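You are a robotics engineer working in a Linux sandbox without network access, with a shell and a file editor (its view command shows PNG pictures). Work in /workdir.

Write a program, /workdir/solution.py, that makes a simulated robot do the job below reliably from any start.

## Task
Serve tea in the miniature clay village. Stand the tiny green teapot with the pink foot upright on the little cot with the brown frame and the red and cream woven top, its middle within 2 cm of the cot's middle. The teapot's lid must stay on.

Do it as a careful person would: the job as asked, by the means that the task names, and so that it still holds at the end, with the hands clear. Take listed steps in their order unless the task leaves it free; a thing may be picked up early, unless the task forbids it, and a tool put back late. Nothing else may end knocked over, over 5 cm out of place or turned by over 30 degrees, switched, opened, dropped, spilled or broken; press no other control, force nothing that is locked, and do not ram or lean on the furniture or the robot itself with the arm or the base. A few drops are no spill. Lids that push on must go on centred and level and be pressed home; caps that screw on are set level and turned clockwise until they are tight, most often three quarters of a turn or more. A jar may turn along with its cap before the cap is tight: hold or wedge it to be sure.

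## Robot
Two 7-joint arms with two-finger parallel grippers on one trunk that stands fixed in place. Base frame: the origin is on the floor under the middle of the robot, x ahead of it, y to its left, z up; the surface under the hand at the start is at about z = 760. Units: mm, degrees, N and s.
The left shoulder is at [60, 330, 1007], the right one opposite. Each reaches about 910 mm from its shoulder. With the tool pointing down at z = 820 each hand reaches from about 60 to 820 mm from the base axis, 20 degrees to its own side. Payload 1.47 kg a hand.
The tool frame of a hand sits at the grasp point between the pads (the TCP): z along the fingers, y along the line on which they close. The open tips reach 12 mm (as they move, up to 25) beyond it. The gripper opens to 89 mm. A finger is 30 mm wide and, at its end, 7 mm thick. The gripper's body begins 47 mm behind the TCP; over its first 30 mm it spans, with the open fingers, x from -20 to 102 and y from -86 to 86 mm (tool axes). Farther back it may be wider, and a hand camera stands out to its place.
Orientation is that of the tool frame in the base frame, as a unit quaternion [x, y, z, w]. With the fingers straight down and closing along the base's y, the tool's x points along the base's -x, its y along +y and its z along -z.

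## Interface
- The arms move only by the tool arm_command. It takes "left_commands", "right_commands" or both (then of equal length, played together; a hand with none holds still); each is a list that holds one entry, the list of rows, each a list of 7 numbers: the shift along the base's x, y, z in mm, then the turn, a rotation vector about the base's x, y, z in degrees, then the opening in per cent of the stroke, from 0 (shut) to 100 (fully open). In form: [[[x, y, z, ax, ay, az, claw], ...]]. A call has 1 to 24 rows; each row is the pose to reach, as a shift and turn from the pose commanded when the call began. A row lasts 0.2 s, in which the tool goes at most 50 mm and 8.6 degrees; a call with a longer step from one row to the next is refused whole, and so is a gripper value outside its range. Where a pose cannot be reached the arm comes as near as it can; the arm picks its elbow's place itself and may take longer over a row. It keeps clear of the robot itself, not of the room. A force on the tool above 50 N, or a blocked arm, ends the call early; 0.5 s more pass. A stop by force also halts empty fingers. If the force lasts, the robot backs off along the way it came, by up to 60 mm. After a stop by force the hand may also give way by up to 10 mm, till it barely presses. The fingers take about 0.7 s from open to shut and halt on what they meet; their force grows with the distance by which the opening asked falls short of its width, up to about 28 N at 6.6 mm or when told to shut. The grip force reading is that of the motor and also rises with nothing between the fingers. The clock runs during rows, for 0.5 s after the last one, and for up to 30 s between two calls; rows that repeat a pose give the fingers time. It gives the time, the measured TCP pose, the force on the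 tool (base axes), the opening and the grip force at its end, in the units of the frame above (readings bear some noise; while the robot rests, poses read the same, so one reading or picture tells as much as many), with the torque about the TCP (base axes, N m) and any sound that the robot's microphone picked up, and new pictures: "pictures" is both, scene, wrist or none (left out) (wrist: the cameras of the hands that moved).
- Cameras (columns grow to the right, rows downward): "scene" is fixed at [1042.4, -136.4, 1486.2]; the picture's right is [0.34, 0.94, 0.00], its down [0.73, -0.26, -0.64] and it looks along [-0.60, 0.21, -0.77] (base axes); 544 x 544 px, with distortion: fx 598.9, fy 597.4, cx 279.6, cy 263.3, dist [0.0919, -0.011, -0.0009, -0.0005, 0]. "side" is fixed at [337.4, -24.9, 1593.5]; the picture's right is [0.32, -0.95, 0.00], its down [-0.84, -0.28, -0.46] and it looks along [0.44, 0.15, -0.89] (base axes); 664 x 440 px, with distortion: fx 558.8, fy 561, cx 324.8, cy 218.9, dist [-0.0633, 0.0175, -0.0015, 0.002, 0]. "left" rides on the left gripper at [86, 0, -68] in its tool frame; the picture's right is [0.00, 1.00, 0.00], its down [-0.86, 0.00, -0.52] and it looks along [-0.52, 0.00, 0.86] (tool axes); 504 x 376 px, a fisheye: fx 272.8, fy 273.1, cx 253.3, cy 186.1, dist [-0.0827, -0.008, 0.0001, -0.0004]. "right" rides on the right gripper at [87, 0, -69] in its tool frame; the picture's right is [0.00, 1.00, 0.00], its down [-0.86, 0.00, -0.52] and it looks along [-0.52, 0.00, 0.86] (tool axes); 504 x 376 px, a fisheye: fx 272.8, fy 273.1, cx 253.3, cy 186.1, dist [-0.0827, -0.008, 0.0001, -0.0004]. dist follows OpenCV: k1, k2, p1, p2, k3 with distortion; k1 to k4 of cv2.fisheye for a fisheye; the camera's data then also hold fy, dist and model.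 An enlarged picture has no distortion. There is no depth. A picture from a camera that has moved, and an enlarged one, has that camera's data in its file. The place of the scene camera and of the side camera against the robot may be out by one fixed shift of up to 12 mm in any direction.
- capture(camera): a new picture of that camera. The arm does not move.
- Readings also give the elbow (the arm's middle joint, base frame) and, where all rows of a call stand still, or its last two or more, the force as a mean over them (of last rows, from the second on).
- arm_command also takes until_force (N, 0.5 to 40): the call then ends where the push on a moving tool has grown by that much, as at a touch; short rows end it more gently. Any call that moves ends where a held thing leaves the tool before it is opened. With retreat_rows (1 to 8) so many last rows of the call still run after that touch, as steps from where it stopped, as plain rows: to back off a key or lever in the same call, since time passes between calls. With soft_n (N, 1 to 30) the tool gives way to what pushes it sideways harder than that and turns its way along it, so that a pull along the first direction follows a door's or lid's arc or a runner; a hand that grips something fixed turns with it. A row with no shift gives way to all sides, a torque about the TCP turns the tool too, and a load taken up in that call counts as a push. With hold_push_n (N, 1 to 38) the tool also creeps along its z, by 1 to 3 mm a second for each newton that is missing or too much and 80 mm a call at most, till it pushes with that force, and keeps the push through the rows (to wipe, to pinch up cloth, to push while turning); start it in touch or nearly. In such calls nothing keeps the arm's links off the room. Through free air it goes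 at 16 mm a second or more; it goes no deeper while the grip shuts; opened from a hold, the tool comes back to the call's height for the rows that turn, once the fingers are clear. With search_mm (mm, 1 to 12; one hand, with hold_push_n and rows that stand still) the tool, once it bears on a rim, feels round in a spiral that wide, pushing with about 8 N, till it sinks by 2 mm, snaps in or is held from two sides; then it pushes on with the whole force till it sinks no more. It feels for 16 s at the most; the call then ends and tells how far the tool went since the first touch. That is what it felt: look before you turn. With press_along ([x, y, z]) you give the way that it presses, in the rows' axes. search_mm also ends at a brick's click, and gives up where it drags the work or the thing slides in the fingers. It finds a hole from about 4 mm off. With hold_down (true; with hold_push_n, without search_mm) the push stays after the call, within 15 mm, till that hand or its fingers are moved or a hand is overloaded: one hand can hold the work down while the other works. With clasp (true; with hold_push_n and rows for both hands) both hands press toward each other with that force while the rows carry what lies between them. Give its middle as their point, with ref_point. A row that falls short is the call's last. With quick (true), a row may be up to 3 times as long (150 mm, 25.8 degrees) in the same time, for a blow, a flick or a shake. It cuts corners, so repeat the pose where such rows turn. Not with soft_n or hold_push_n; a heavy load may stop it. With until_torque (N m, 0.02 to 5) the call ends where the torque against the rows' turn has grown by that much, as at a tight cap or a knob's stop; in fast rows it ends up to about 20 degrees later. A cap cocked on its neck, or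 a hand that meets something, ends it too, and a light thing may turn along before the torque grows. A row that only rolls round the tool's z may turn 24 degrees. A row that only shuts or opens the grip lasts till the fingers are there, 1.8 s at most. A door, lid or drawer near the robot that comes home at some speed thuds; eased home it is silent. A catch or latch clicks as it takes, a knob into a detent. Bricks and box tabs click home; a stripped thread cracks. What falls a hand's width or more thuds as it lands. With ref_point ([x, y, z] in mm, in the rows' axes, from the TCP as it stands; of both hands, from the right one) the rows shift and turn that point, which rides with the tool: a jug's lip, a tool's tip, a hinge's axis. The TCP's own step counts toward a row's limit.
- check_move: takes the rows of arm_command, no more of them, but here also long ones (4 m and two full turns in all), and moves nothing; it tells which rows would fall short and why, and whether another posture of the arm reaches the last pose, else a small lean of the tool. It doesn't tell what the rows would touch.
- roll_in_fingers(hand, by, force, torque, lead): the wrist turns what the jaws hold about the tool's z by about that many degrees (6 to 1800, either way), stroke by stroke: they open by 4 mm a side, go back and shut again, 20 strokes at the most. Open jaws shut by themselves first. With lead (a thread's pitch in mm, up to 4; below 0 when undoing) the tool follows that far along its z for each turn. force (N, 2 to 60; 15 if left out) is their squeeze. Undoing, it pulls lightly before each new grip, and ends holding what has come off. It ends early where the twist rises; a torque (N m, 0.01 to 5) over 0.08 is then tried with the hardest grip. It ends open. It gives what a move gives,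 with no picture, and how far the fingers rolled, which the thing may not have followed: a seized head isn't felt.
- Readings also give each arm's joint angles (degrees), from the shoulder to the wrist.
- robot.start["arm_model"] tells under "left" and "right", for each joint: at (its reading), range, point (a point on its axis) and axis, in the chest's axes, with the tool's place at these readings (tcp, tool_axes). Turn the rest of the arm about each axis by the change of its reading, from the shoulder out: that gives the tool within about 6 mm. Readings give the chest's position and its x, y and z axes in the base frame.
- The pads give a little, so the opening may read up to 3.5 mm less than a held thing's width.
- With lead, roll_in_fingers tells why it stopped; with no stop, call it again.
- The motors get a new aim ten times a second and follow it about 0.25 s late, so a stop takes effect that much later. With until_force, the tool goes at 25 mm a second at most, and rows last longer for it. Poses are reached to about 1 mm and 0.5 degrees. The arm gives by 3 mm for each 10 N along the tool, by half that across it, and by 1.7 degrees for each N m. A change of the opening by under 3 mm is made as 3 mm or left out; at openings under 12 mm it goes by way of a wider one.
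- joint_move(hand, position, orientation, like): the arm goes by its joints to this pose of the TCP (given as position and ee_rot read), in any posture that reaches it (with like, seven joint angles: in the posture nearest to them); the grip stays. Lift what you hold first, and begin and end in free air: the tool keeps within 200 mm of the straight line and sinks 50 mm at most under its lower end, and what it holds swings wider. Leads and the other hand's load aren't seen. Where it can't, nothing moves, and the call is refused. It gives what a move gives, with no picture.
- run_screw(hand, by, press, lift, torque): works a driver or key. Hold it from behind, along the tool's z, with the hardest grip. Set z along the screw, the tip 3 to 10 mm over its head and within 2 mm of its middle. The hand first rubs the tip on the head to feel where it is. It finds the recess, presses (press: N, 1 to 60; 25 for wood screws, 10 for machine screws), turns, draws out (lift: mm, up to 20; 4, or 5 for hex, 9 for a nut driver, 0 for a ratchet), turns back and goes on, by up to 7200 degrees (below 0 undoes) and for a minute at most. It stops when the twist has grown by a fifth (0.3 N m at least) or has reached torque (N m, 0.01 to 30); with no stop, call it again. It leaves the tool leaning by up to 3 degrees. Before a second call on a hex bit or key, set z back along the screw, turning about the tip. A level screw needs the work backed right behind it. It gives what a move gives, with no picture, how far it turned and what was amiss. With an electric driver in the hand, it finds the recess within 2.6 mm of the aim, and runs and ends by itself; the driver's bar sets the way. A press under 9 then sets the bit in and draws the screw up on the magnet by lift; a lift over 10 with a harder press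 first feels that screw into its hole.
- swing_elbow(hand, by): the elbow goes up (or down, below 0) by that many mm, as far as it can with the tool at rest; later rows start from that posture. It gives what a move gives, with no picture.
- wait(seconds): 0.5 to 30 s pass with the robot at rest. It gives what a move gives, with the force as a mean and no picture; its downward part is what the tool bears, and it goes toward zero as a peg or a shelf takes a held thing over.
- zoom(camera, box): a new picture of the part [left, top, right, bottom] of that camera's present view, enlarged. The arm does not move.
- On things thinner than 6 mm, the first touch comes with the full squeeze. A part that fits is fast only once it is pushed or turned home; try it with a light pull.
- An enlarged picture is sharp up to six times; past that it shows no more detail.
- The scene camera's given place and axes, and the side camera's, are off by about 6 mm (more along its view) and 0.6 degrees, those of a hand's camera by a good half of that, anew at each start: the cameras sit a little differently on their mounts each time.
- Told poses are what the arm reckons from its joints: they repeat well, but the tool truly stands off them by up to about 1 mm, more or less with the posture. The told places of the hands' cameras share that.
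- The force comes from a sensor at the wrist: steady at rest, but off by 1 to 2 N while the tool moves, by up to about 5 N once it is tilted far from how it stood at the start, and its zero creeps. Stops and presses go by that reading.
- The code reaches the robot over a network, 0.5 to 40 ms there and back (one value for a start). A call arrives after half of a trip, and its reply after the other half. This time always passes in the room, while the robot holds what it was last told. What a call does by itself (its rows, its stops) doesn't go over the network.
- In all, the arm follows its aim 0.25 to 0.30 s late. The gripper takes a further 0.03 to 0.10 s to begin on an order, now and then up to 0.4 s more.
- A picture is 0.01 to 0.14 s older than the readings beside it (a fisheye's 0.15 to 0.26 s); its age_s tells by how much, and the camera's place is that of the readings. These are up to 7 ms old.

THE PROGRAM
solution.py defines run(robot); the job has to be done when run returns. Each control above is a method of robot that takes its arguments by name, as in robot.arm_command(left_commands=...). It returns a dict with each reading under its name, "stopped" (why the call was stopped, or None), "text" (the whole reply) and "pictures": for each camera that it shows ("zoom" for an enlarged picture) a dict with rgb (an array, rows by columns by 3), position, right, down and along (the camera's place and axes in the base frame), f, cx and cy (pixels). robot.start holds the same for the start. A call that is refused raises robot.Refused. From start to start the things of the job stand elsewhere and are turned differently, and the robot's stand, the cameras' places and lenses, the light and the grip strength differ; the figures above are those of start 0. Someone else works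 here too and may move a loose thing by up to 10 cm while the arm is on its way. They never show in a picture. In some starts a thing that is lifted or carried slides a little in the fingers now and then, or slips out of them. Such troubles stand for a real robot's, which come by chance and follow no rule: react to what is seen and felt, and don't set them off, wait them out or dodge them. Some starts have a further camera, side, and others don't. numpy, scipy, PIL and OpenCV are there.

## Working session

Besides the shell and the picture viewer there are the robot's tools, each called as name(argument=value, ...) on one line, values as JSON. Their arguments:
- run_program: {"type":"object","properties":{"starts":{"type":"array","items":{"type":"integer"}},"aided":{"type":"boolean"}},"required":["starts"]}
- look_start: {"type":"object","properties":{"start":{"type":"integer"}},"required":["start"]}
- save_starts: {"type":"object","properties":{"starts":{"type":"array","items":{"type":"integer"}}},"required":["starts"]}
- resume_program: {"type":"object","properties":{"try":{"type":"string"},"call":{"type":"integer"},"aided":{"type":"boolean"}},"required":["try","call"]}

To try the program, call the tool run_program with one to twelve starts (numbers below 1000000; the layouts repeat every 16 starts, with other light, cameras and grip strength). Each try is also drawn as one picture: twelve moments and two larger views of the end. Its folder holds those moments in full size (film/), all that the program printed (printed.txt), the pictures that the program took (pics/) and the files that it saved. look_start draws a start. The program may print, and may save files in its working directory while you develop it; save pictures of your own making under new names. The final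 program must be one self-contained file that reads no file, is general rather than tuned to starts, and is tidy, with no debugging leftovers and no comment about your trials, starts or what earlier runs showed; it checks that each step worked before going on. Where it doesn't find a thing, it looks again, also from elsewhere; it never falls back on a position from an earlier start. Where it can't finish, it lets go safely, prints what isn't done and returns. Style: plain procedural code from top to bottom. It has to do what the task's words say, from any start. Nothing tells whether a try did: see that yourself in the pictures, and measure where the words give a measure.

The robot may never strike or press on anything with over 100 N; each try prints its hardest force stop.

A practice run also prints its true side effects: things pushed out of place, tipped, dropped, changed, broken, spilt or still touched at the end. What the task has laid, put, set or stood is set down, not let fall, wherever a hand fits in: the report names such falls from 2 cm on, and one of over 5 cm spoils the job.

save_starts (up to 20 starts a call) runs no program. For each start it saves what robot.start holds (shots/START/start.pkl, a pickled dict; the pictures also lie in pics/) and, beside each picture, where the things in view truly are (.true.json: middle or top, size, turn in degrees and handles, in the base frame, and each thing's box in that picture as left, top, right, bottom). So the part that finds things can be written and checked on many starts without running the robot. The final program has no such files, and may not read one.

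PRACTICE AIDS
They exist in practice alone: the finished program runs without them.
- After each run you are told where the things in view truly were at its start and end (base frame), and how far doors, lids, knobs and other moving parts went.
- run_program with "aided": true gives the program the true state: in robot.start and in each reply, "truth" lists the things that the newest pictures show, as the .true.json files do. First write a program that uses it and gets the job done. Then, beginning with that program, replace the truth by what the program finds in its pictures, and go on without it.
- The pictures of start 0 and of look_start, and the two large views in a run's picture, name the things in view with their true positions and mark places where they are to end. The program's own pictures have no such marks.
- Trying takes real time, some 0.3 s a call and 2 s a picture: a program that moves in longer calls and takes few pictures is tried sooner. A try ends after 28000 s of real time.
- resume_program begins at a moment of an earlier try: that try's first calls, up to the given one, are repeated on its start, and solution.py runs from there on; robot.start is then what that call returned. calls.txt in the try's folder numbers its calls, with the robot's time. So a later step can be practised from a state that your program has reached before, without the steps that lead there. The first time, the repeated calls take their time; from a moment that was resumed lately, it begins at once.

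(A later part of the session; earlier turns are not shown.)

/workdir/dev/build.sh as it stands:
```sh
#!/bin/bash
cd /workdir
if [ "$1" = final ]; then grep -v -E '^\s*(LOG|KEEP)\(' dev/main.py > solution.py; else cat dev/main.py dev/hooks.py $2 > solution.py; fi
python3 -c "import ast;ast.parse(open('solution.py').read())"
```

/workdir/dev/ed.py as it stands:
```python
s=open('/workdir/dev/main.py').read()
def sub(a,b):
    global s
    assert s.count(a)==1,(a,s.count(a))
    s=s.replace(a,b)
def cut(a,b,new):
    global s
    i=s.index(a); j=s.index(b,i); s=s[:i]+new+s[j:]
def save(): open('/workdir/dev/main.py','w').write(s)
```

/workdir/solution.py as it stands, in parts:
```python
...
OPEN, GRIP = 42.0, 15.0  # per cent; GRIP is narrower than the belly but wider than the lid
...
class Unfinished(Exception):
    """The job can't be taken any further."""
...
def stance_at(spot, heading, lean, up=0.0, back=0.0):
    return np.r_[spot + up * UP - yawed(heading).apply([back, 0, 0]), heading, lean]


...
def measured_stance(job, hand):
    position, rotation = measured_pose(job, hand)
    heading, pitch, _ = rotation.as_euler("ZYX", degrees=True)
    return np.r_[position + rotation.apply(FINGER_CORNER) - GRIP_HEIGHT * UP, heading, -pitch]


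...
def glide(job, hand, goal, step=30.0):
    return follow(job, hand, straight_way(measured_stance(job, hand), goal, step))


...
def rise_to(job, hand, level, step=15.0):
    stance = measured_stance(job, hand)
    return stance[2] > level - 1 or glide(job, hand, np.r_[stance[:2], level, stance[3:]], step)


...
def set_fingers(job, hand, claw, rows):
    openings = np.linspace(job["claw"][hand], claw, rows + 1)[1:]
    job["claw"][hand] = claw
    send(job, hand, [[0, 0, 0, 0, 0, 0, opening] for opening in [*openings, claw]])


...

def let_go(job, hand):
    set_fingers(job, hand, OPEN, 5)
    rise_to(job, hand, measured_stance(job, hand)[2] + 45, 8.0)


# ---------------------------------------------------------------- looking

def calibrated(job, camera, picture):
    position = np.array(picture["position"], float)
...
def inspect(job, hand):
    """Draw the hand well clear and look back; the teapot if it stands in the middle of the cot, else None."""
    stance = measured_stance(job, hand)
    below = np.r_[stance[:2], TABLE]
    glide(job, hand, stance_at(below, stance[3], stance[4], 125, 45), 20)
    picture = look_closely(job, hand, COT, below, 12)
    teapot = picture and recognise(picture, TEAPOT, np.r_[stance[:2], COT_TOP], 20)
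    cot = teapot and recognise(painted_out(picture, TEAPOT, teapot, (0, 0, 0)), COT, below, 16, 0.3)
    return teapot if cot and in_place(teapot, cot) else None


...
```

```bash
cd /workdir/dev && python3 - <<'EOF'
from ed import *
sub('''def let_go(job, hand):
    set_fingers(job, hand, OPEN, 5)
    rise_to(job, hand, measured_stance(job, hand)[2] + 45, 8.0)
''','''def let_go(job, hand):
    """Open the fingers slowly and lift them straight off; False if they didn't get clear."""
    for _ in range(3):
        set_fingers(job, hand, OPEN, 5)
        if job["now"][hand + "_grip_width"] > 32:
            return rise_to(job, hand, measured_stance(job, hand)[2] + 45, 8.0)
    return False
''')
sub('''    let_go(job, hand)
    teapot = inspect(''','''    if not let_go(job, hand):
        raise Unfinished("the %s hand doesn't come clear of the teapot" % hand)
    teapot = inspect(''')
sub('''    glide(job, hand, stance_at(below, stance[3], stance[4], 125, 45), 20)
''','''    if not glide(job, hand, stance_at(below, stance[3], stance[4], 125, 45), 20):
        return None
''')
save()
EOF
cd .. && bash dev/build.sh final && grep -n -E 'LOG|KEEP|open\(|pickle|truth' solution.py; awk 'length>120{print FNR": "length}' solution.py; md5sum solution.py; cp solution.py dev/final_a.py
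```

```text
ef63f06f2f8bc9256f36952d8426c8a1  solution.py
```

run_program(starts=[1008,1025,1042,1059,1076,1093,1110,1127,1144,1161,1178,1195])

```text
start 1008: the program ran to its end; ended at 73 s after 58 calls; force stops 0; side effects: none; picture: runs/024_start1008/film.png
truly, at the start (base frame, mm): clay teapot middle [804.0, -18.0, 771.0], turned -86.0 degrees; clay cot top [680.0, 161.0, 775.0], turned -90.0 degrees; clay charpai cot middle [680.0, 161.0, 770.0], turned -90.0 degrees; orange clay figurine middle [762.0, -133.0, 779.0], turned -90.0 degrees; clay ox middle [789.0, -127.0, 787.0], turned -90.0 degrees; clay teacup with pressed-on saucer middle [762.0, -254.0, 769.0], turned -78.0 degrees; clay teacup with pressed-on saucer middle [765.0, -286.0, 769.0], turned -128.0 degrees; small wooden tray middle [765.0, -285.0, 764.0], turned -90.0 degrees; clay watermelon half middle [830.0, -136.0, 800.0], turned -90.0 degrees; clay teapot lid middle [803.0, -16.0, 786.0], turned -86.0 degrees; clay teacup with pressed-on saucer middle [762.0, -318.0, 770.0], turned -70.0 degrees; clay watermelon half middle [833.0, -126.0, 800.0], turned -90.0 degrees; clay watermelon middle [834.0, -148.0, 804.0], turned -90.0 degrees
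truly, at the end (base frame, mm): clay teapot middle [681.0, 159.0, 787.0], turned -80.0 degrees; clay cot top [680.0, 161.0, 775.0], turned -90.0 degrees; clay teapot lid middle [680.0, 161.0, 801.0], turned -80.0 degrees; clay charpai cot middle [680.0, 161.0, 770.0], turned -90.0 degrees; pea of soft clay middle [842.0, 236.0, 772.0]; white work tile middle [825.0, 310.0, 763.0], turned -90.0 degrees; pea of soft clay middle [843.0, 301.0, 771.0]; soft clay ball middle [874.0, 260.0, 779.0]; pea of soft clay middle [829.0, 384.0, 772.0]; soft clay ball middle [890.0, 310.0, 778.0]; soft clay slab middle [875.0, 365.0, 771.0]; pink clay figurine middle [912.0, 100.0, 783.0], turned -90.0 degrees; blue clay figurine middle [885.0, 34.0, 782.0], turned -90.0 degrees; clay teacup with pressed-on saucer middle [762.0, -254.0, 769.0], turned -78.0 degrees; clay doll middle [894.0, 17.0, 784.0], turned -90.0 degrees; clay teacup with pressed-on saucer middle [765.0, -286.0, 769.0], turned -128.0 degrees
truly, parts that move: clay house door turns from 0 (shut) to 100 (open) degrees: 38 at the start, 38 to 38 on the way, 38 at the end
The teapot stands on the cot with its lid on.

start 1025: the program ran to its end; ended at 69 s after 52 calls; force stops 0; side effects: none; picture: runs/024_start1025/film.png
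truly, at the start (base frame, mm): clay teapot middle [804.0, -18.0, 771.0], turned -86.0 degrees; clay cot top [680.0, -107.0, 775.0], turned -90.0 degrees; clay charpai cot middle [680.0, -107.0, 770.0], turned -90.0 degrees; clay teacup with pressed-on saucer middle [762.0, -254.0, 769.0], turned -78.0 degrees; clay teacup with pressed-on saucer middle [762.0, -318.0, 770.0], turned -70.0 degrees; clay teacup with pressed-on saucer middle [765.0, -286.0, 769.0], turned -128.0 degrees; small wooden tray middle [765.0, -285.0, 764.0], turned -90.0 degrees; orange clay figurine middle [762.0, -133.0, 779.0], turned -90.0 degrees; clay plate middle [757.0, -418.0, 769.0], turned -90.0 degrees; clay plate middle [757.0, -452.0, 769.0], turned -90.0 degrees; clay ox middle [789.0, -127.0, 787.0], turned -90.0 degrees; clay cooking stove middle [793.0, -412.0, 774.0], turned -82.0 degrees; clay flatbread middle [759.0, -490.0, 769.0], turned -90.0 degrees; clay watermelon middle [834.0, -148.0, 804.0], turned -90.0 degrees; clay watermelon half middle [830.0, -136.0, 800.0], turned -90.0 degrees
truly, at the end (base frame, mm): clay teapot middle [681.0, -106.0, 787.0], turned -91.0 degrees; clay cot top [680.0, -107.0, 775.0], turned -90.0 degrees; clay teapot lid middle [681.0, -104.0, 801.0], turned -91.0 degrees; clay charpai cot middle [680.0, -107.0, 770.0], turned -90.0 degrees; orange clay figurine middle [762.0, -133.0, 779.0], turned -90.0 degrees; clay ox middle [789.0, -127.0, 787.0], turned -90.0 degrees; clay watermelon half middle [833.0, -126.0, 800.0], turned -90.0 degrees; clay watermelon half middle [830.0, -136.0, 800.0], turned -90.0 degrees; clay watermelon middle [834.0, -148.0, 804.0], turned -90.0 degrees; clay strawberry middle [848.0, -129.0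, 801.0], turned -90.0 degrees; clay fruit cart middle [846.0, -139.0, 780.0], turned -90.0 degrees; clay orange middle [859.0, -128.0, 803.0], turned -90.0 degrees; clay apple middle [855.0, -137.0, 802.0], turned -90.0 degrees; clay teacup with pressed-on saucer middle [762.0, -254.0, 769.0], turned -78.0 degrees; clay balloon seller figurine middle [894.0, -138.0, 807.0], turned -90.0 degrees; blue clay figurine middle [885.0, 34.0, 782.0], turned -90.0 degrees
truly, parts that move: clay house door turns from 0 (shut) to 100 (open) degrees: 38 at the start, 38 to 38 on the way, 38 at the end
The teapot stands on the cot with its lid on.

start 1042: the program ran to its end; ended at 66 s after 52 calls; force stops 0; side effects: none; picture: runs/024_start1042/film.png
truly, at the start (base frame, mm): clay teapot middle [804.0, -68.0, 771.0], turned -86.0 degrees; clay cot top [680.0, -90.0, 775.0], turned -90.0 degrees; clay charpai cot middle [680.0, -90.0, 770.0], turned -90.0 degrees; orange clay figurine middle [762.0, -183.0, 779.0], turned -90.0 degrees; clay teacup with pressed-on saucer middle [762.0, -304.0, 769.0], turned -78.0 degrees; clay ox middle [789.0, -177.0, 787.0], turned -90.0 degrees; clay teacup with pressed-on saucer middle [765.0, -336.0, 769.0], turned -128.0 degrees; small wooden tray middle [765.0, -335.0, 764.0], turned -90.0 degrees; clay teacup with pressed-on saucer middle [762.0, -368.0, 770.0], turned -70.0 degrees; clay watermelon half middle [830.0, -186.0, 800.0], turned -90.0 degrees; clay watermelon middle [834.0, -198.0, 804.0], turned -90.0 degrees; clay watermelon half middle [833.0, -176.0, 800.0], turned -90.0 degrees; clay teapot lid middle [803.0, -66.0, 786.0], turned -86.0 degrees; clay strawberry middle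 [848.0, -179.0, 801.0], turned -90.0 degrees; clay fruit cart middle [846.0, -189.0, 780.0], turned -90.0 degrees; clay apple middle [855.0, -187.0, 802.0], turned -90.0 degrees
truly, at the end (base frame, mm): clay teapot middle [682.0, -91.0, 787.0], turned -96.0 degrees; clay cot top [680.0, -90.0, 775.0], turned -90.0 degrees; clay teapot lid middle [682.0, -88.0, 801.0], turned -96.0 degrees; clay charpai cot middle [680.0, -90.0, 770.0], turned -90.0 degrees; orange clay figurine middle [762.0, -183.0, 779.0], turned -90.0 degrees; clay ox middle [789.0, -177.0, 787.0], turned -90.0 degrees; clay watermelon half middle [833.0, -176.0, 800.0], turned -90.0 degrees; clay watermelon half middle [830.0, -186.0, 800.0], turned -90.0 degrees; blue clay figurine middle [885.0, -16.0, 782.0], turned -90.0 degrees; clay strawberry middle [848.0, -179.0, 801.0], turned -90.0 degrees; clay watermelon middle [834.0, -198.0, 804.0], turned -90.0 degrees; clay doll middle [893.0, -33.0, 784.0], turned -90.0 degrees; clay fruit cart middle [846.0, -189.0, 780.0], turned -90.0 degrees; clay orange middle [859.0, -178.0, 803.0], turned -90.0 degrees; clay apple middle [855.0, -187.0, 802.0], turned -90.0 degrees; clay house door middle [900.0, -103.0, 773.0], turned to 38.0 degrees (shut 0.0, open 100.0)
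truly, parts that move: clay house door turns from 0 (shut) to 100 (open) degrees: 38 at the start, 38 to 38 on the way, 38 at the end
The teapot stands on the cot with its lid on.

start 1059: the program ran to its end; ended at 65 s after 52 calls; force stops 0; side effects: none; picture: runs/024_start1059/film.png
truly, at the start (base frame, mm): clay teapot middle [804.0, 32.0, 771.0], turned -86.0 degrees; clay cot top [680.0, 24.0, 775.0], turned -90.0 degrees; clay charpai cot middle [680.0, 24.0, 770.0], turned -90.0 degrees; orange clay figurine middle [762.0, -83.0, 779.0], turned -90.0 degrees; clay teacup with pressed-on saucer middle [762.0, -204.0, 769.0], turned -78.0 degrees; clay teacup with pressed-on saucer middle [765.0, -236.0, 769.0], turned -128.0 degrees; small wooden tray middle [765.0, -235.0, 764.0], turned -90.0 degrees; clay teacup with pressed-on saucer middle [762.0, -268.0, 770.0], turned -70.0 degrees; clay ox middle [789.0, -77.0, 787.0], turned -90.0 degrees
truly, at the end (base frame, mm): clay teapot middle [680.0, 20.0, 787.0], turned -92.0 degrees; clay cot top [680.0, 24.0, 775.0], turned -90.0 degrees; clay teapot lid middle [680.0, 22.0, 801.0], turned -92.0 degrees; clay charpai cot middle [680.0, 24.0, 770.0], turned -90.0 degrees; orange clay figurine middle [762.0, -83.0, 779.0], turned -90.0 degrees; clay ox middle [789.0, -77.0, 787.0], turned -90.0 degrees; clay watermelon half middle [833.0, -76.0, 800.0], turned -90.0 degrees; clay watermelon half middle [830.0, -86.0, 800.0], turned -90.0 degrees; blue clay figurine middle [885.0, 84.0, 782.0], turned -90.0 degrees; clay doll middle [894.0, 67.0, 784.0], turned -90.0 degrees; clay strawberry middle [848.0, -79.0, 801.0], turned -90.0 degrees; clay watermelon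 middle [834.0, -98.0, 804.0], turned -90.0 degrees; clay fruit cart middle [846.0, -89.0, 780.0], turned -90.0 degrees; clay orange middle [859.0, -78.0, 803.0], turned -90.0 degrees; clay apple middle [855.0, -87.0, 802.0], turned -90.0 degrees; clay house door middle [900.0, -3.0, 773.0], turned to 38.0 degrees (shut 0.0, open 100.0)
truly, parts that move: clay house door turns from 0 (shut) to 100 (open) degrees: 38 at the start, 38 to 38 on the way, 38 at the end
The teapot stands on the cot with its lid on.

start 1076: the program ran to its end; ended at 64 s after 52 calls; force stops 0; side effects: none; picture: runs/024_start1076/film.png
truly, at the start (base frame, mm): clay teapot middle [804.0, -18.0, 771.0], turned -86.0 degrees; clay cot top [680.0, -7.0, 775.0], turned -90.0 degrees; clay teacup with pressed-on saucer middle [762.0, -254.0, 769.0], turned -78.0 degrees; clay teacup with pressed-on saucer middle [765.0, -286.0, 769.0], turned -128.0 degrees; small wooden tray middle [765.0, -285.0, 764.0], turned -90.0 degrees; clay teacup with pressed-on saucer middle [762.0, -318.0, 770.0], turned -70.0 degrees; orange clay figurine middle [762.0, -133.0, 779.0], turned -90.0 degrees; clay ox middle [789.0, -127.0, 787.0], turned -90.0 degrees; clay watermelon middle [834.0, -148.0, 804.0], turned -90.0 degrees; clay watermelon half middle [830.0, -136.0, 800.0], turned -90.0 degrees; clay plate middle [757.0, -418.0, 769.0], turned -90.0 degrees; clay charpai cot middle [680.0, -7.0, 770.0], turned -90.0 degrees; clay watermelon half middle [833.0, -126.0, 800.0], turned -90.0 degrees; clay strawberry middle [848.0, -129.0, 801.0], turned -90.0 degrees; clay cooking stove middle [793.0, -412.0, 774.0], turned -82.0 degrees; clay fruit cart middle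 [846.0, -139.0, 780.0], turned -90.0 degrees
truly, at the end (base frame, mm): clay teapot middle [679.0, -9.0, 787.0], turned -93.0 degrees; clay cot top [680.0, -7.0, 775.0], turned -90.0 degrees; clay teapot lid middle [680.0, -7.0, 801.0], turned -91.0 degrees; clay charpai cot middle [680.0, -7.0, 770.0], turned -90.0 degrees; orange clay figurine middle [762.0, -133.0, 779.0], turned -90.0 degrees; clay ox middle [789.0, -127.0, 787.0], turned -90.0 degrees; blue clay figurine middle [885.0, 34.0, 782.0], turned -90.0 degrees; clay watermelon half middle [833.0, -126.0, 800.0], turned -90.0 degrees; clay doll middle [894.0, 17.0, 784.0], turned -90.0 degrees; clay watermelon half middle [830.0, -136.0, 800.0], turned -90.0 degrees; clay strawberry middle [848.0, -129.0, 801.0], turned -90.0 degrees; clay watermelon middle [834.0, -148.0, 804.0], turned -90.0 degrees; clay fruit cart middle [846.0, -139.0, 780.0], turned -90.0 degrees; clay orange middle [859.0, -128.0, 803.0], turned -90.0 degrees; clay apple middle [855.0, -137.0, 802.0], turned -90.0 degrees; pink clay figurine middle [912.0, 100.0, 783.0], turned -90.0 degrees
truly, parts that move: clay house door turns from 0 (shut) to 100 (open) degrees: 38 at the start, 38 to 38 on the way, 38 at the end
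The teapot stands on the cot with its lid on.

start 1093: the program ran to its end; ended at 68 s after 52 calls; force stops 0; side effects: none; picture: runs/024_start1093/film.png
truly, at the start (base frame, mm): clay teapot middle [804.0, -18.0, 771.0], turned -86.0 degrees; clay cot top [680.0, 20.0, 775.0], turned -90.0 degrees; clay charpai cot middle [680.0, 20.0, 770.0], turned -90.0 degrees; clay teacup with pressed-on saucer middle [762.0, -254.0, 769.0], turned -78.0 degrees; orange clay figurine middle [762.0, -133.0, 779.0], turned -90.0 degrees; clay teacup with pressed-on saucer middle [765.0, -286.0, 769.0], turned -128.0 degrees; small wooden tray middle [765.0, -285.0, 764.0], turned -90.0 degrees; clay teacup with pressed-on saucer middle [762.0, -318.0, 770.0], turned -70.0 degrees; clay ox middle [789.0, -127.0, 787.0], turned -90.0 degrees; clay plate middle [757.0, -418.0, 769.0], turned -90.0 degrees; clay watermelon half middle [830.0, -136.0, 800.0], turned -90.0 degrees; clay watermelon middle [834.0, -148.0, 804.0], turned -90.0 degrees; pea of soft clay middle [842.0, 236.0, 772.0]; clay watermelon half middle [833.0, -126.0, 800.0], turned -90.0 degrees; white work tile middle [825.0, 310.0, 763.0], turned -90.0 degrees; pea of soft clay middle [843.0, 301.0, 771.0]
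truly, at the end (base frame, mm): clay teapot middle [678.0, 16.0, 787.0], turned -88.0 degrees; clay cot top [680.0, 20.0, 775.0], turned -90.0 degrees; clay teapot lid middle [678.0, 18.0, 801.0], turned -88.0 degrees; clay charpai cot middle [680.0, 20.0, 770.0], turned -90.0 degrees; blue clay figurine middle [885.0, 34.0, 782.0], turned -90.0 degrees; orange clay figurine middle [762.0, -133.0, 779.0], turned -90.0 degrees; clay ox middle [789.0, -127.0, 787.0], turned -90.0 degrees; clay doll middle [894.0, 17.0, 784.0], turned -90.0 degrees; clay watermelon half middle [833.0, -126.0, 800.0], turned -90.0 degrees; pink clay figurine middle [912.0, 100.0, 783.0], turned -90.0 degrees; pea of soft clay middle [842.0, 236.0, 772.0]; clay watermelon half middle [830.0, -136.0, 800.0], turned -90.0 degrees; clay strawberry middle [848.0, -129.0, 801.0], turned -90.0 degrees; clay watermelon middle [834.0, -148.0, 804.0], turned -90.0 degrees; clay fruit cart middle [846.0, -139.0, 780.0], turned -90.0 degrees; clay orange middle [859.0, -128.0, 803.0], turned -90.0 degrees
truly, parts that move: clay house door turns from 0 (shut) to 100 (open) degrees: 38 at the start, 38 to 38 on the way, 38 at the end
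The teapot stands on the cot with its lid on.

start 1110: the program ran to its end; ended at 93 s after 91 calls; force stops 0; side effects: none; picture: runs/024_start1110/film.png
truly, at the start (base frame, mm): clay teapot middle [804.0, 32.0, 771.0], turned -86.0 degrees; clay cot top [680.0, 294.0, 775.0], turned -90.0 degrees; clay charpai cot middle [680.0, 294.0, 770.0], turned -90.0 degrees; orange clay figurine middle [762.0, -83.0, 779.0], turned -90.0 degrees; clay ox middle [789.0, -77.0, 787.0], turned -90.0 degrees; clay teacup with pressed-on saucer middle [762.0, -204.0, 769.0], turned -78.0 degrees; clay teacup with pressed-on saucer middle [765.0, -236.0, 769.0], turned -128.0 degrees; small wooden tray middle [765.0, -235.0, 764.0], turned -90.0 degrees; clay teacup with pressed-on saucer middle [762.0, -268.0, 770.0], turned -70.0 degrees; clay watermelon half middle [830.0, -86.0, 800.0], turned -90.0 degrees; clay watermelon middle [834.0, -98.0, 804.0], turned -90.0 degrees; clay watermelon half middle [833.0, -76.0, 800.0], turned -90.0 degrees; clay teapot lid middle [803.0, 34.0, 786.0], turned -86.0 degrees
truly, at the end (base frame, mm): clay teapot middle [679.0, 292.0, 787.0], turned -68.0 degrees; clay cot top [680.0, 294.0, 775.0], turned -90.0 degrees; clay teapot lid middle [679.0, 294.0, 801.0], turned -68.0 degrees; clay charpai cot middle [680.0, 294.0, 770.0], turned -90.0 degrees; white work tile middle [825.0, 360.0, 763.0], turned -90.0 degrees; pea of soft clay middle [843.0, 351.0, 771.0]; pea of soft clay middle [842.0, 286.0, 772.0]; pea of soft clay middle [829.0, 434.0, 772.0]; soft clay ball middle [874.0, 310.0, 779.0]; soft clay ball middle [890.0, 360.0, 778.0]; soft clay slab middle [875.0, 415.0, 771.0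]; acrylic roller middle [835.0, 500.0, 772.0], turned 0.0 degrees; large ball stylus middle [821.0, 552.0, 764.0], turned -2.0 degrees; clay teacup with pressed-on saucer middle [762.0, -268.0, 770.0], turned -70.0 degrees; clay teacup with pressed-on saucer middle [762.0, -204.0, 769.0], turned -78.0 degrees; clay teacup with pressed-on saucer middle [765.0, -236.0, 769.0], turned -128.0 degrees
truly, parts that move: clay house door turns from 0 (shut) to 100 (open) degrees: 38 at the start, 38 to 38 on the way, 38 at the end
The teapot stands on the cot with its lid on.

start 1127: the program ran to its end; ended at 77 s after 61 calls; force stops 0; side effects: none; picture: runs/024_start1127/film.png
truly, at the start (base frame, mm): clay teapot middle [804.0, -18.0, 771.0], turned -86.0 degrees; clay cot top [492.0, 50.0, 775.0], turned -90.0 degrees; clay charpai cot middle [492.0, 50.0, 770.0], turned -90.0 degrees; clay teapot lid middle [803.0, -16.0, 786.0], turned -86.0 degrees; pea of soft clay middle [842.0, 236.0, 772.0]; orange clay figurine middle [762.0, -133.0, 779.0], turned -90.0 degrees; white work tile middle [825.0, 310.0, 763.0], turned -90.0 degrees; clay teacup with pressed-on saucer middle [762.0, -254.0, 769.0], turned -78.0 degrees
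truly, at the end (base frame, mm): clay teapot middle [494.0, 50.0, 787.0], turned -97.0 degrees; clay cot top [492.0, 50.0, 775.0], turned -90.0 degrees; clay teapot lid middle [495.0, 53.0, 801.0], turned -97.0 degrees; clay charpai cot middle [492.0, 50.0, 770.0], turned -90.0 degrees; clay teacup with pressed-on saucer middle [762.0, -254.0, 769.0], turned -78.0 degrees; clay teacup with pressed-on saucer middle [765.0, -286.0, 769.0], turned -128.0 degrees; orange clay figurine middle [762.0, -133.0, 779.0], turned -90.0 degrees; clay teacup with pressed-on saucer middle [762.0, -318.0, 770.0], turned -70.0 degrees; small wooden tray middle [765.0, -285.0, 764.0], turned -90.0 degrees; clay ox middle [789.0, -127.0, 787.0], turned -90.0 degrees; clay watermelon middle [834.0, -148.0, 804.0], turned -90.0 degrees; clay plate middle [757.0, -418.0, 769.0], turned -90.0 degrees; clay watermelon half middle [830.0, -136.0, 800.0], turned -90.0 degrees; clay watermelon half middle [833.0, -126.0, 800.0], turned -90.0 degrees; clay strawberry middle [848.0, -129.0, 801.0], turned -90.0 degrees; clay cooking stove middle [793.0, -412.0, 774.0], turned -82.0 degrees
truly, parts that move: clay house door turns from 0 (shut) to 100 (open) degrees: 38 at the start, 38 to 38 on the way, 38 at the end
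The teapot stands on the cot with its lid on.

start 1144: the program ran to its end; ended at 76 s after 61 calls; force stops 0; side effects: none; picture: runs/024_start1144/film.png
truly, at the start (base frame, mm): clay teapot middle [804.0, 32.0, 771.0], turned -86.0 degrees; clay cot top [680.0, 284.0, 775.0], turned -90.0 degrees; clay charpai cot middle [680.0, 284.0, 770.0], turned -90.0 degrees; orange clay figurine middle [762.0, -83.0, 779.0], turned -90.0 degrees; clay teacup with pressed-on saucer middle [762.0, -204.0, 769.0], turned -78.0 degrees; clay ox middle [789.0, -77.0, 787.0], turned -90.0 degrees; clay teacup with pressed-on saucer middle [765.0, -236.0, 769.0], turned -128.0 degrees; small wooden tray middle [765.0, -235.0, 764.0], turned -90.0 degrees; clay teacup with pressed-on saucer middle [762.0, -268.0, 770.0], turned -70.0 degrees; clay watermelon middle [834.0, -98.0, 804.0], turned -90.0 degrees; clay watermelon half middle [833.0, -76.0, 800.0], turned -90.0 degrees; clay teapot lid middle [803.0, 34.0, 786.0], turned -86.0 degrees
truly, at the end (base frame, mm): clay teapot middle [685.0, 282.0, 787.0], turned -76.0 degrees; clay cot top [680.0, 284.0, 775.0], turned -90.0 degrees; clay teapot lid middle [685.0, 284.0, 801.0], turned -72.0 degrees; clay charpai cot middle [680.0, 284.0, 770.0], turned -90.0 degrees; white work tile middle [825.0, 360.0, 763.0], turned -90.0 degrees; pea of soft clay middle [843.0, 351.0, 771.0]; pea of soft clay middle [842.0, 286.0, 772.0]; pea of soft clay middle [829.0, 434.0, 772.0]; soft clay ball middle [874.0, 310.0, 779.0]; soft clay ball middle [890.0, 360.0, 778.0]; soft clay slab middle [875.0, 415.0, 771.0]; acrylic roller middle [835.0, 500.0, 772.0], turned 0.0 degrees; large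 ball stylus middle [821.0, 552.0, 764.0], turned -2.0 degrees; clay teacup with pressed-on saucer middle [762.0, -268.0, 770.0], turned -70.0 degrees; clay teacup with pressed-on saucer middle [762.0, -204.0, 769.0], turned -78.0 degrees; clay teacup with pressed-on saucer middle [765.0, -236.0, 769.0], turned -128.0 degrees
truly, parts that move: clay house door turns from 0 (shut) to 100 (open) degrees: 38 at the start, 38 to 38 on the way, 38 at the end
The teapot stands on the cot with its lid on.

start 1161: the program ran to its end; ended at 69 s after 52 calls; force stops 0; side effects: none; picture: runs/024_start1161/film.png
truly, at the start (base frame, mm): clay teapot middle [754.0, -18.0, 771.0], turned -86.0 degrees; clay cot top [630.0, -115.0, 775.0], turned -90.0 degrees; clay charpai cot middle [630.0, -115.0, 770.0], turned -90.0 degrees; clay teacup with pressed-on saucer middle [712.0, -254.0, 769.0], turned -78.0 degrees; clay teacup with pressed-on saucer middle [715.0, -286.0, 769.0], turned -128.0 degrees; clay teacup with pressed-on saucer middle [712.0, -318.0, 770.0], turned -70.0 degrees; small wooden tray middle [715.0, -285.0, 764.0], turned -90.0 degrees; orange clay figurine middle [712.0, -133.0, 779.0], turned -90.0 degrees; clay ox middle [739.0, -127.0, 787.0], turned -90.0 degrees; clay plate middle [707.0, -418.0, 769.0], turned -90.0 degrees; clay watermelon middle [784.0, -148.0, 804.0], turned -90.0 degrees; clay watermelon half middle [780.0, -136.0, 800.0], turned -90.0 degrees; clay plate middle [707.0, -452.0, 769.0], turned -90.0 degrees; clay watermelon half middle [783.0, -126.0, 800.0], turned -90.0 degrees; clay cooking stove middle [743.0, -412.0, 774.0], turned -82.0 degrees; clay strawberry middle [798.0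, -129.0, 801.0], turned -90.0 degrees
truly, at the end (base frame, mm): clay teapot middle [632.0, -116.0, 787.0], turned -85.0 degrees; clay cot top [630.0, -115.0, 775.0], turned -90.0 degrees; clay teapot lid middle [632.0, -114.0, 801.0], turned -85.0 degrees; clay charpai cot middle [630.0, -115.0, 770.0], turned -90.0 degrees; orange clay figurine middle [712.0, -133.0, 779.0], turned -90.0 degrees; clay ox middle [739.0, -127.0, 787.0], turned -90.0 degrees; clay watermelon half middle [783.0, -126.0, 800.0], turned -90.0 degrees; clay watermelon half middle [780.0, -136.0, 800.0], turned -90.0 degrees; clay watermelon middle [784.0, -148.0, 804.0], turned -90.0 degrees; clay strawberry middle [798.0, -129.0, 801.0], turned -90.0 degrees; clay fruit cart middle [796.0, -139.0, 780.0], turned -90.0 degrees; clay apple middle [805.0, -137.0, 802.0], turned -90.0 degrees; clay orange middle [809.0, -128.0, 803.0], turned -90.0 degrees; clay teacup with pressed-on saucer middle [712.0, -254.0, 769.0], turned -78.0 degrees; clay balloon seller figurine middle [844.0, -138.0, 807.0], turned -90.0 degrees; clay doll middle [844.0, 17.0, 784.0], turned -90.0 degrees
truly, parts that move: clay house door turns from 0 (shut) to 100 (open) degrees: 38 at the start, 38 to 38 on the way, 38 at the end
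The teapot stands on the cot with its lid on.

start 1178: the program ran to its end; ended at 74 s after 58 calls; force stops 0; side effects: none; picture: runs/024_start1178/film.png
truly, at the start (base frame, mm): clay teapot middle [854.0, -68.0, 771.0], turned -86.0 degrees; clay cot top [730.0, 143.0, 775.0], turned -90.0 degrees; clay charpai cot middle [730.0, 143.0, 770.0], turned -90.0 degrees; orange clay figurine middle [812.0, -183.0, 779.0], turned -90.0 degrees
truly, at the end (base frame, mm): clay teapot middle [730.0, 137.0, 787.0], turned -73.0 degrees; clay cot top [730.0, 143.0, 775.0], turned -90.0 degrees; clay teapot lid middle [729.0, 140.0, 801.0], turned -69.0 degrees; clay charpai cot middle [730.0, 143.0, 770.0], turned -90.0 degrees; pea of soft clay middle [892.0, 186.0, 772.0]; blue clay figurine middle [935.0, -16.0, 782.0], turned -90.0 degrees; soft clay ball middle [924.0, 210.0, 779.0]; white work tile middle [875.0, 260.0, 763.0], turned -90.0 degrees; pea of soft clay middle [893.0, 251.0, 771.0]; pink clay figurine middle [962.0, 50.0, 783.0], turned -90.0 degrees; clay doll middle [943.0, -33.0, 784.0], turned -90.0 degrees; soft clay ball middle [940.0, 260.0, 778.0]; clay rose middle [981.0, 17.0, 776.0], turned -90.0 degrees; orange clay figurine middle [812.0, -183.0, 779.0], turned -90.0 degrees; clay ox middle [839.0, -177.0, 787.0], turned -90.0 degrees; yellow clay bench middle [993.0, 9.0, 783.0], turned -90.0 degrees
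truly, parts that move: clay house door turns from 0 (shut) to 100 (open) degrees: 38 at the start, 38 to 38 on the way, 38 at the end
The teapot stands on the cot with its lid on.

start 1195: the program ran to its end; ended at 75 s after 64 calls; force stops 0; side effects: none; picture: runs/024_start1195/film.png
truly, at the start (base frame, mm): clay teapot middle [804.0, 32.0, 771.0], turned -86.0 degrees; clay cot top [572.0, 100.0, 775.0], turned -90.0 degrees; clay charpai cot middle [572.0, 100.0, 770.0], turned -90.0 degrees; orange clay figurine middle [762.0, -83.0, 779.0], turned -90.0 degrees; clay teacup with pressed-on saucer middle [762.0, -204.0, 769.0], turned -78.0 degrees; clay ox middle [789.0, -77.0, 787.0], turned -90.0 degrees; clay teacup with pressed-on saucer middle [765.0, -236.0, 769.0], turned -128.0 degrees; small wooden tray middle [765.0, -235.0, 764.0], turned -90.0 degrees; clay teacup with pressed-on saucer middle [762.0, -268.0, 770.0], turned -70.0 degrees; clay watermelon half middle [830.0, -86.0, 800.0], turned -90.0 degrees; clay watermelon middle [834.0, -98.0, 804.0], turned -90.0 degrees; clay watermelon half middle [833.0, -76.0, 800.0], turned -90.0 degrees; pea of soft clay middle [842.0, 286.0, 772.0]; clay teapot lid middle [803.0, 34.0, 786.0], turned -86.0 degrees; white work tile middle [825.0, 360.0, 763.0], turned -90.0 degrees; clay strawberry middle [848.0, -79.0, 801.0], turned -90.0 degrees
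truly, at the end (base frame, mm): clay teapot middle [571.0, 99.0, 787.0], turned -90.0 degrees; clay cot top [572.0, 100.0, 775.0], turned -90.0 degrees; clay teapot lid middle [571.0, 101.0, 801.0], turned -90.0 degrees; clay charpai cot middle [572.0, 100.0, 770.0], turned -90.0 degrees; clay teacup with pressed-on saucer middle [762.0, -268.0, 770.0], turned -70.0 degrees; clay teacup with pressed-on saucer middle [762.0, -204.0, 769.0], turned -78.0 degrees; clay teacup with pressed-on saucer middle [765.0, -236.0, 769.0], turned -128.0 degrees; small wooden tray middle [765.0, -235.0, 764.0], turned -90.0 degrees; orange clay figurine middle [762.0, -83.0, 779.0], turned -90.0 degrees; clay plate middle [757.0, -368.0, 769.0], turned -90.0 degrees; pea of soft clay middle [842.0, 286.0, 772.0]; clay ox middle [789.0, -77.0, 787.0], turned -90.0 degrees; blue clay figurine middle [885.0, 84.0, 782.0], turned -90.0 degrees; clay plate middle [757.0, -402.0, 769.0], turned -90.0 degrees; clay cooking stove middle [793.0, -362.0, 774.0], turned -82.0 degrees; clay doll middle [894.0, 67.0, 784.0], turned -90.0 degrees
truly, parts that move: clay house door turns from 0 (shut) to 100 (open) degrees: 38 at the start, 38 to 38 on the way, 38 at the end
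The teapot stands on the cot with its lid on.
```

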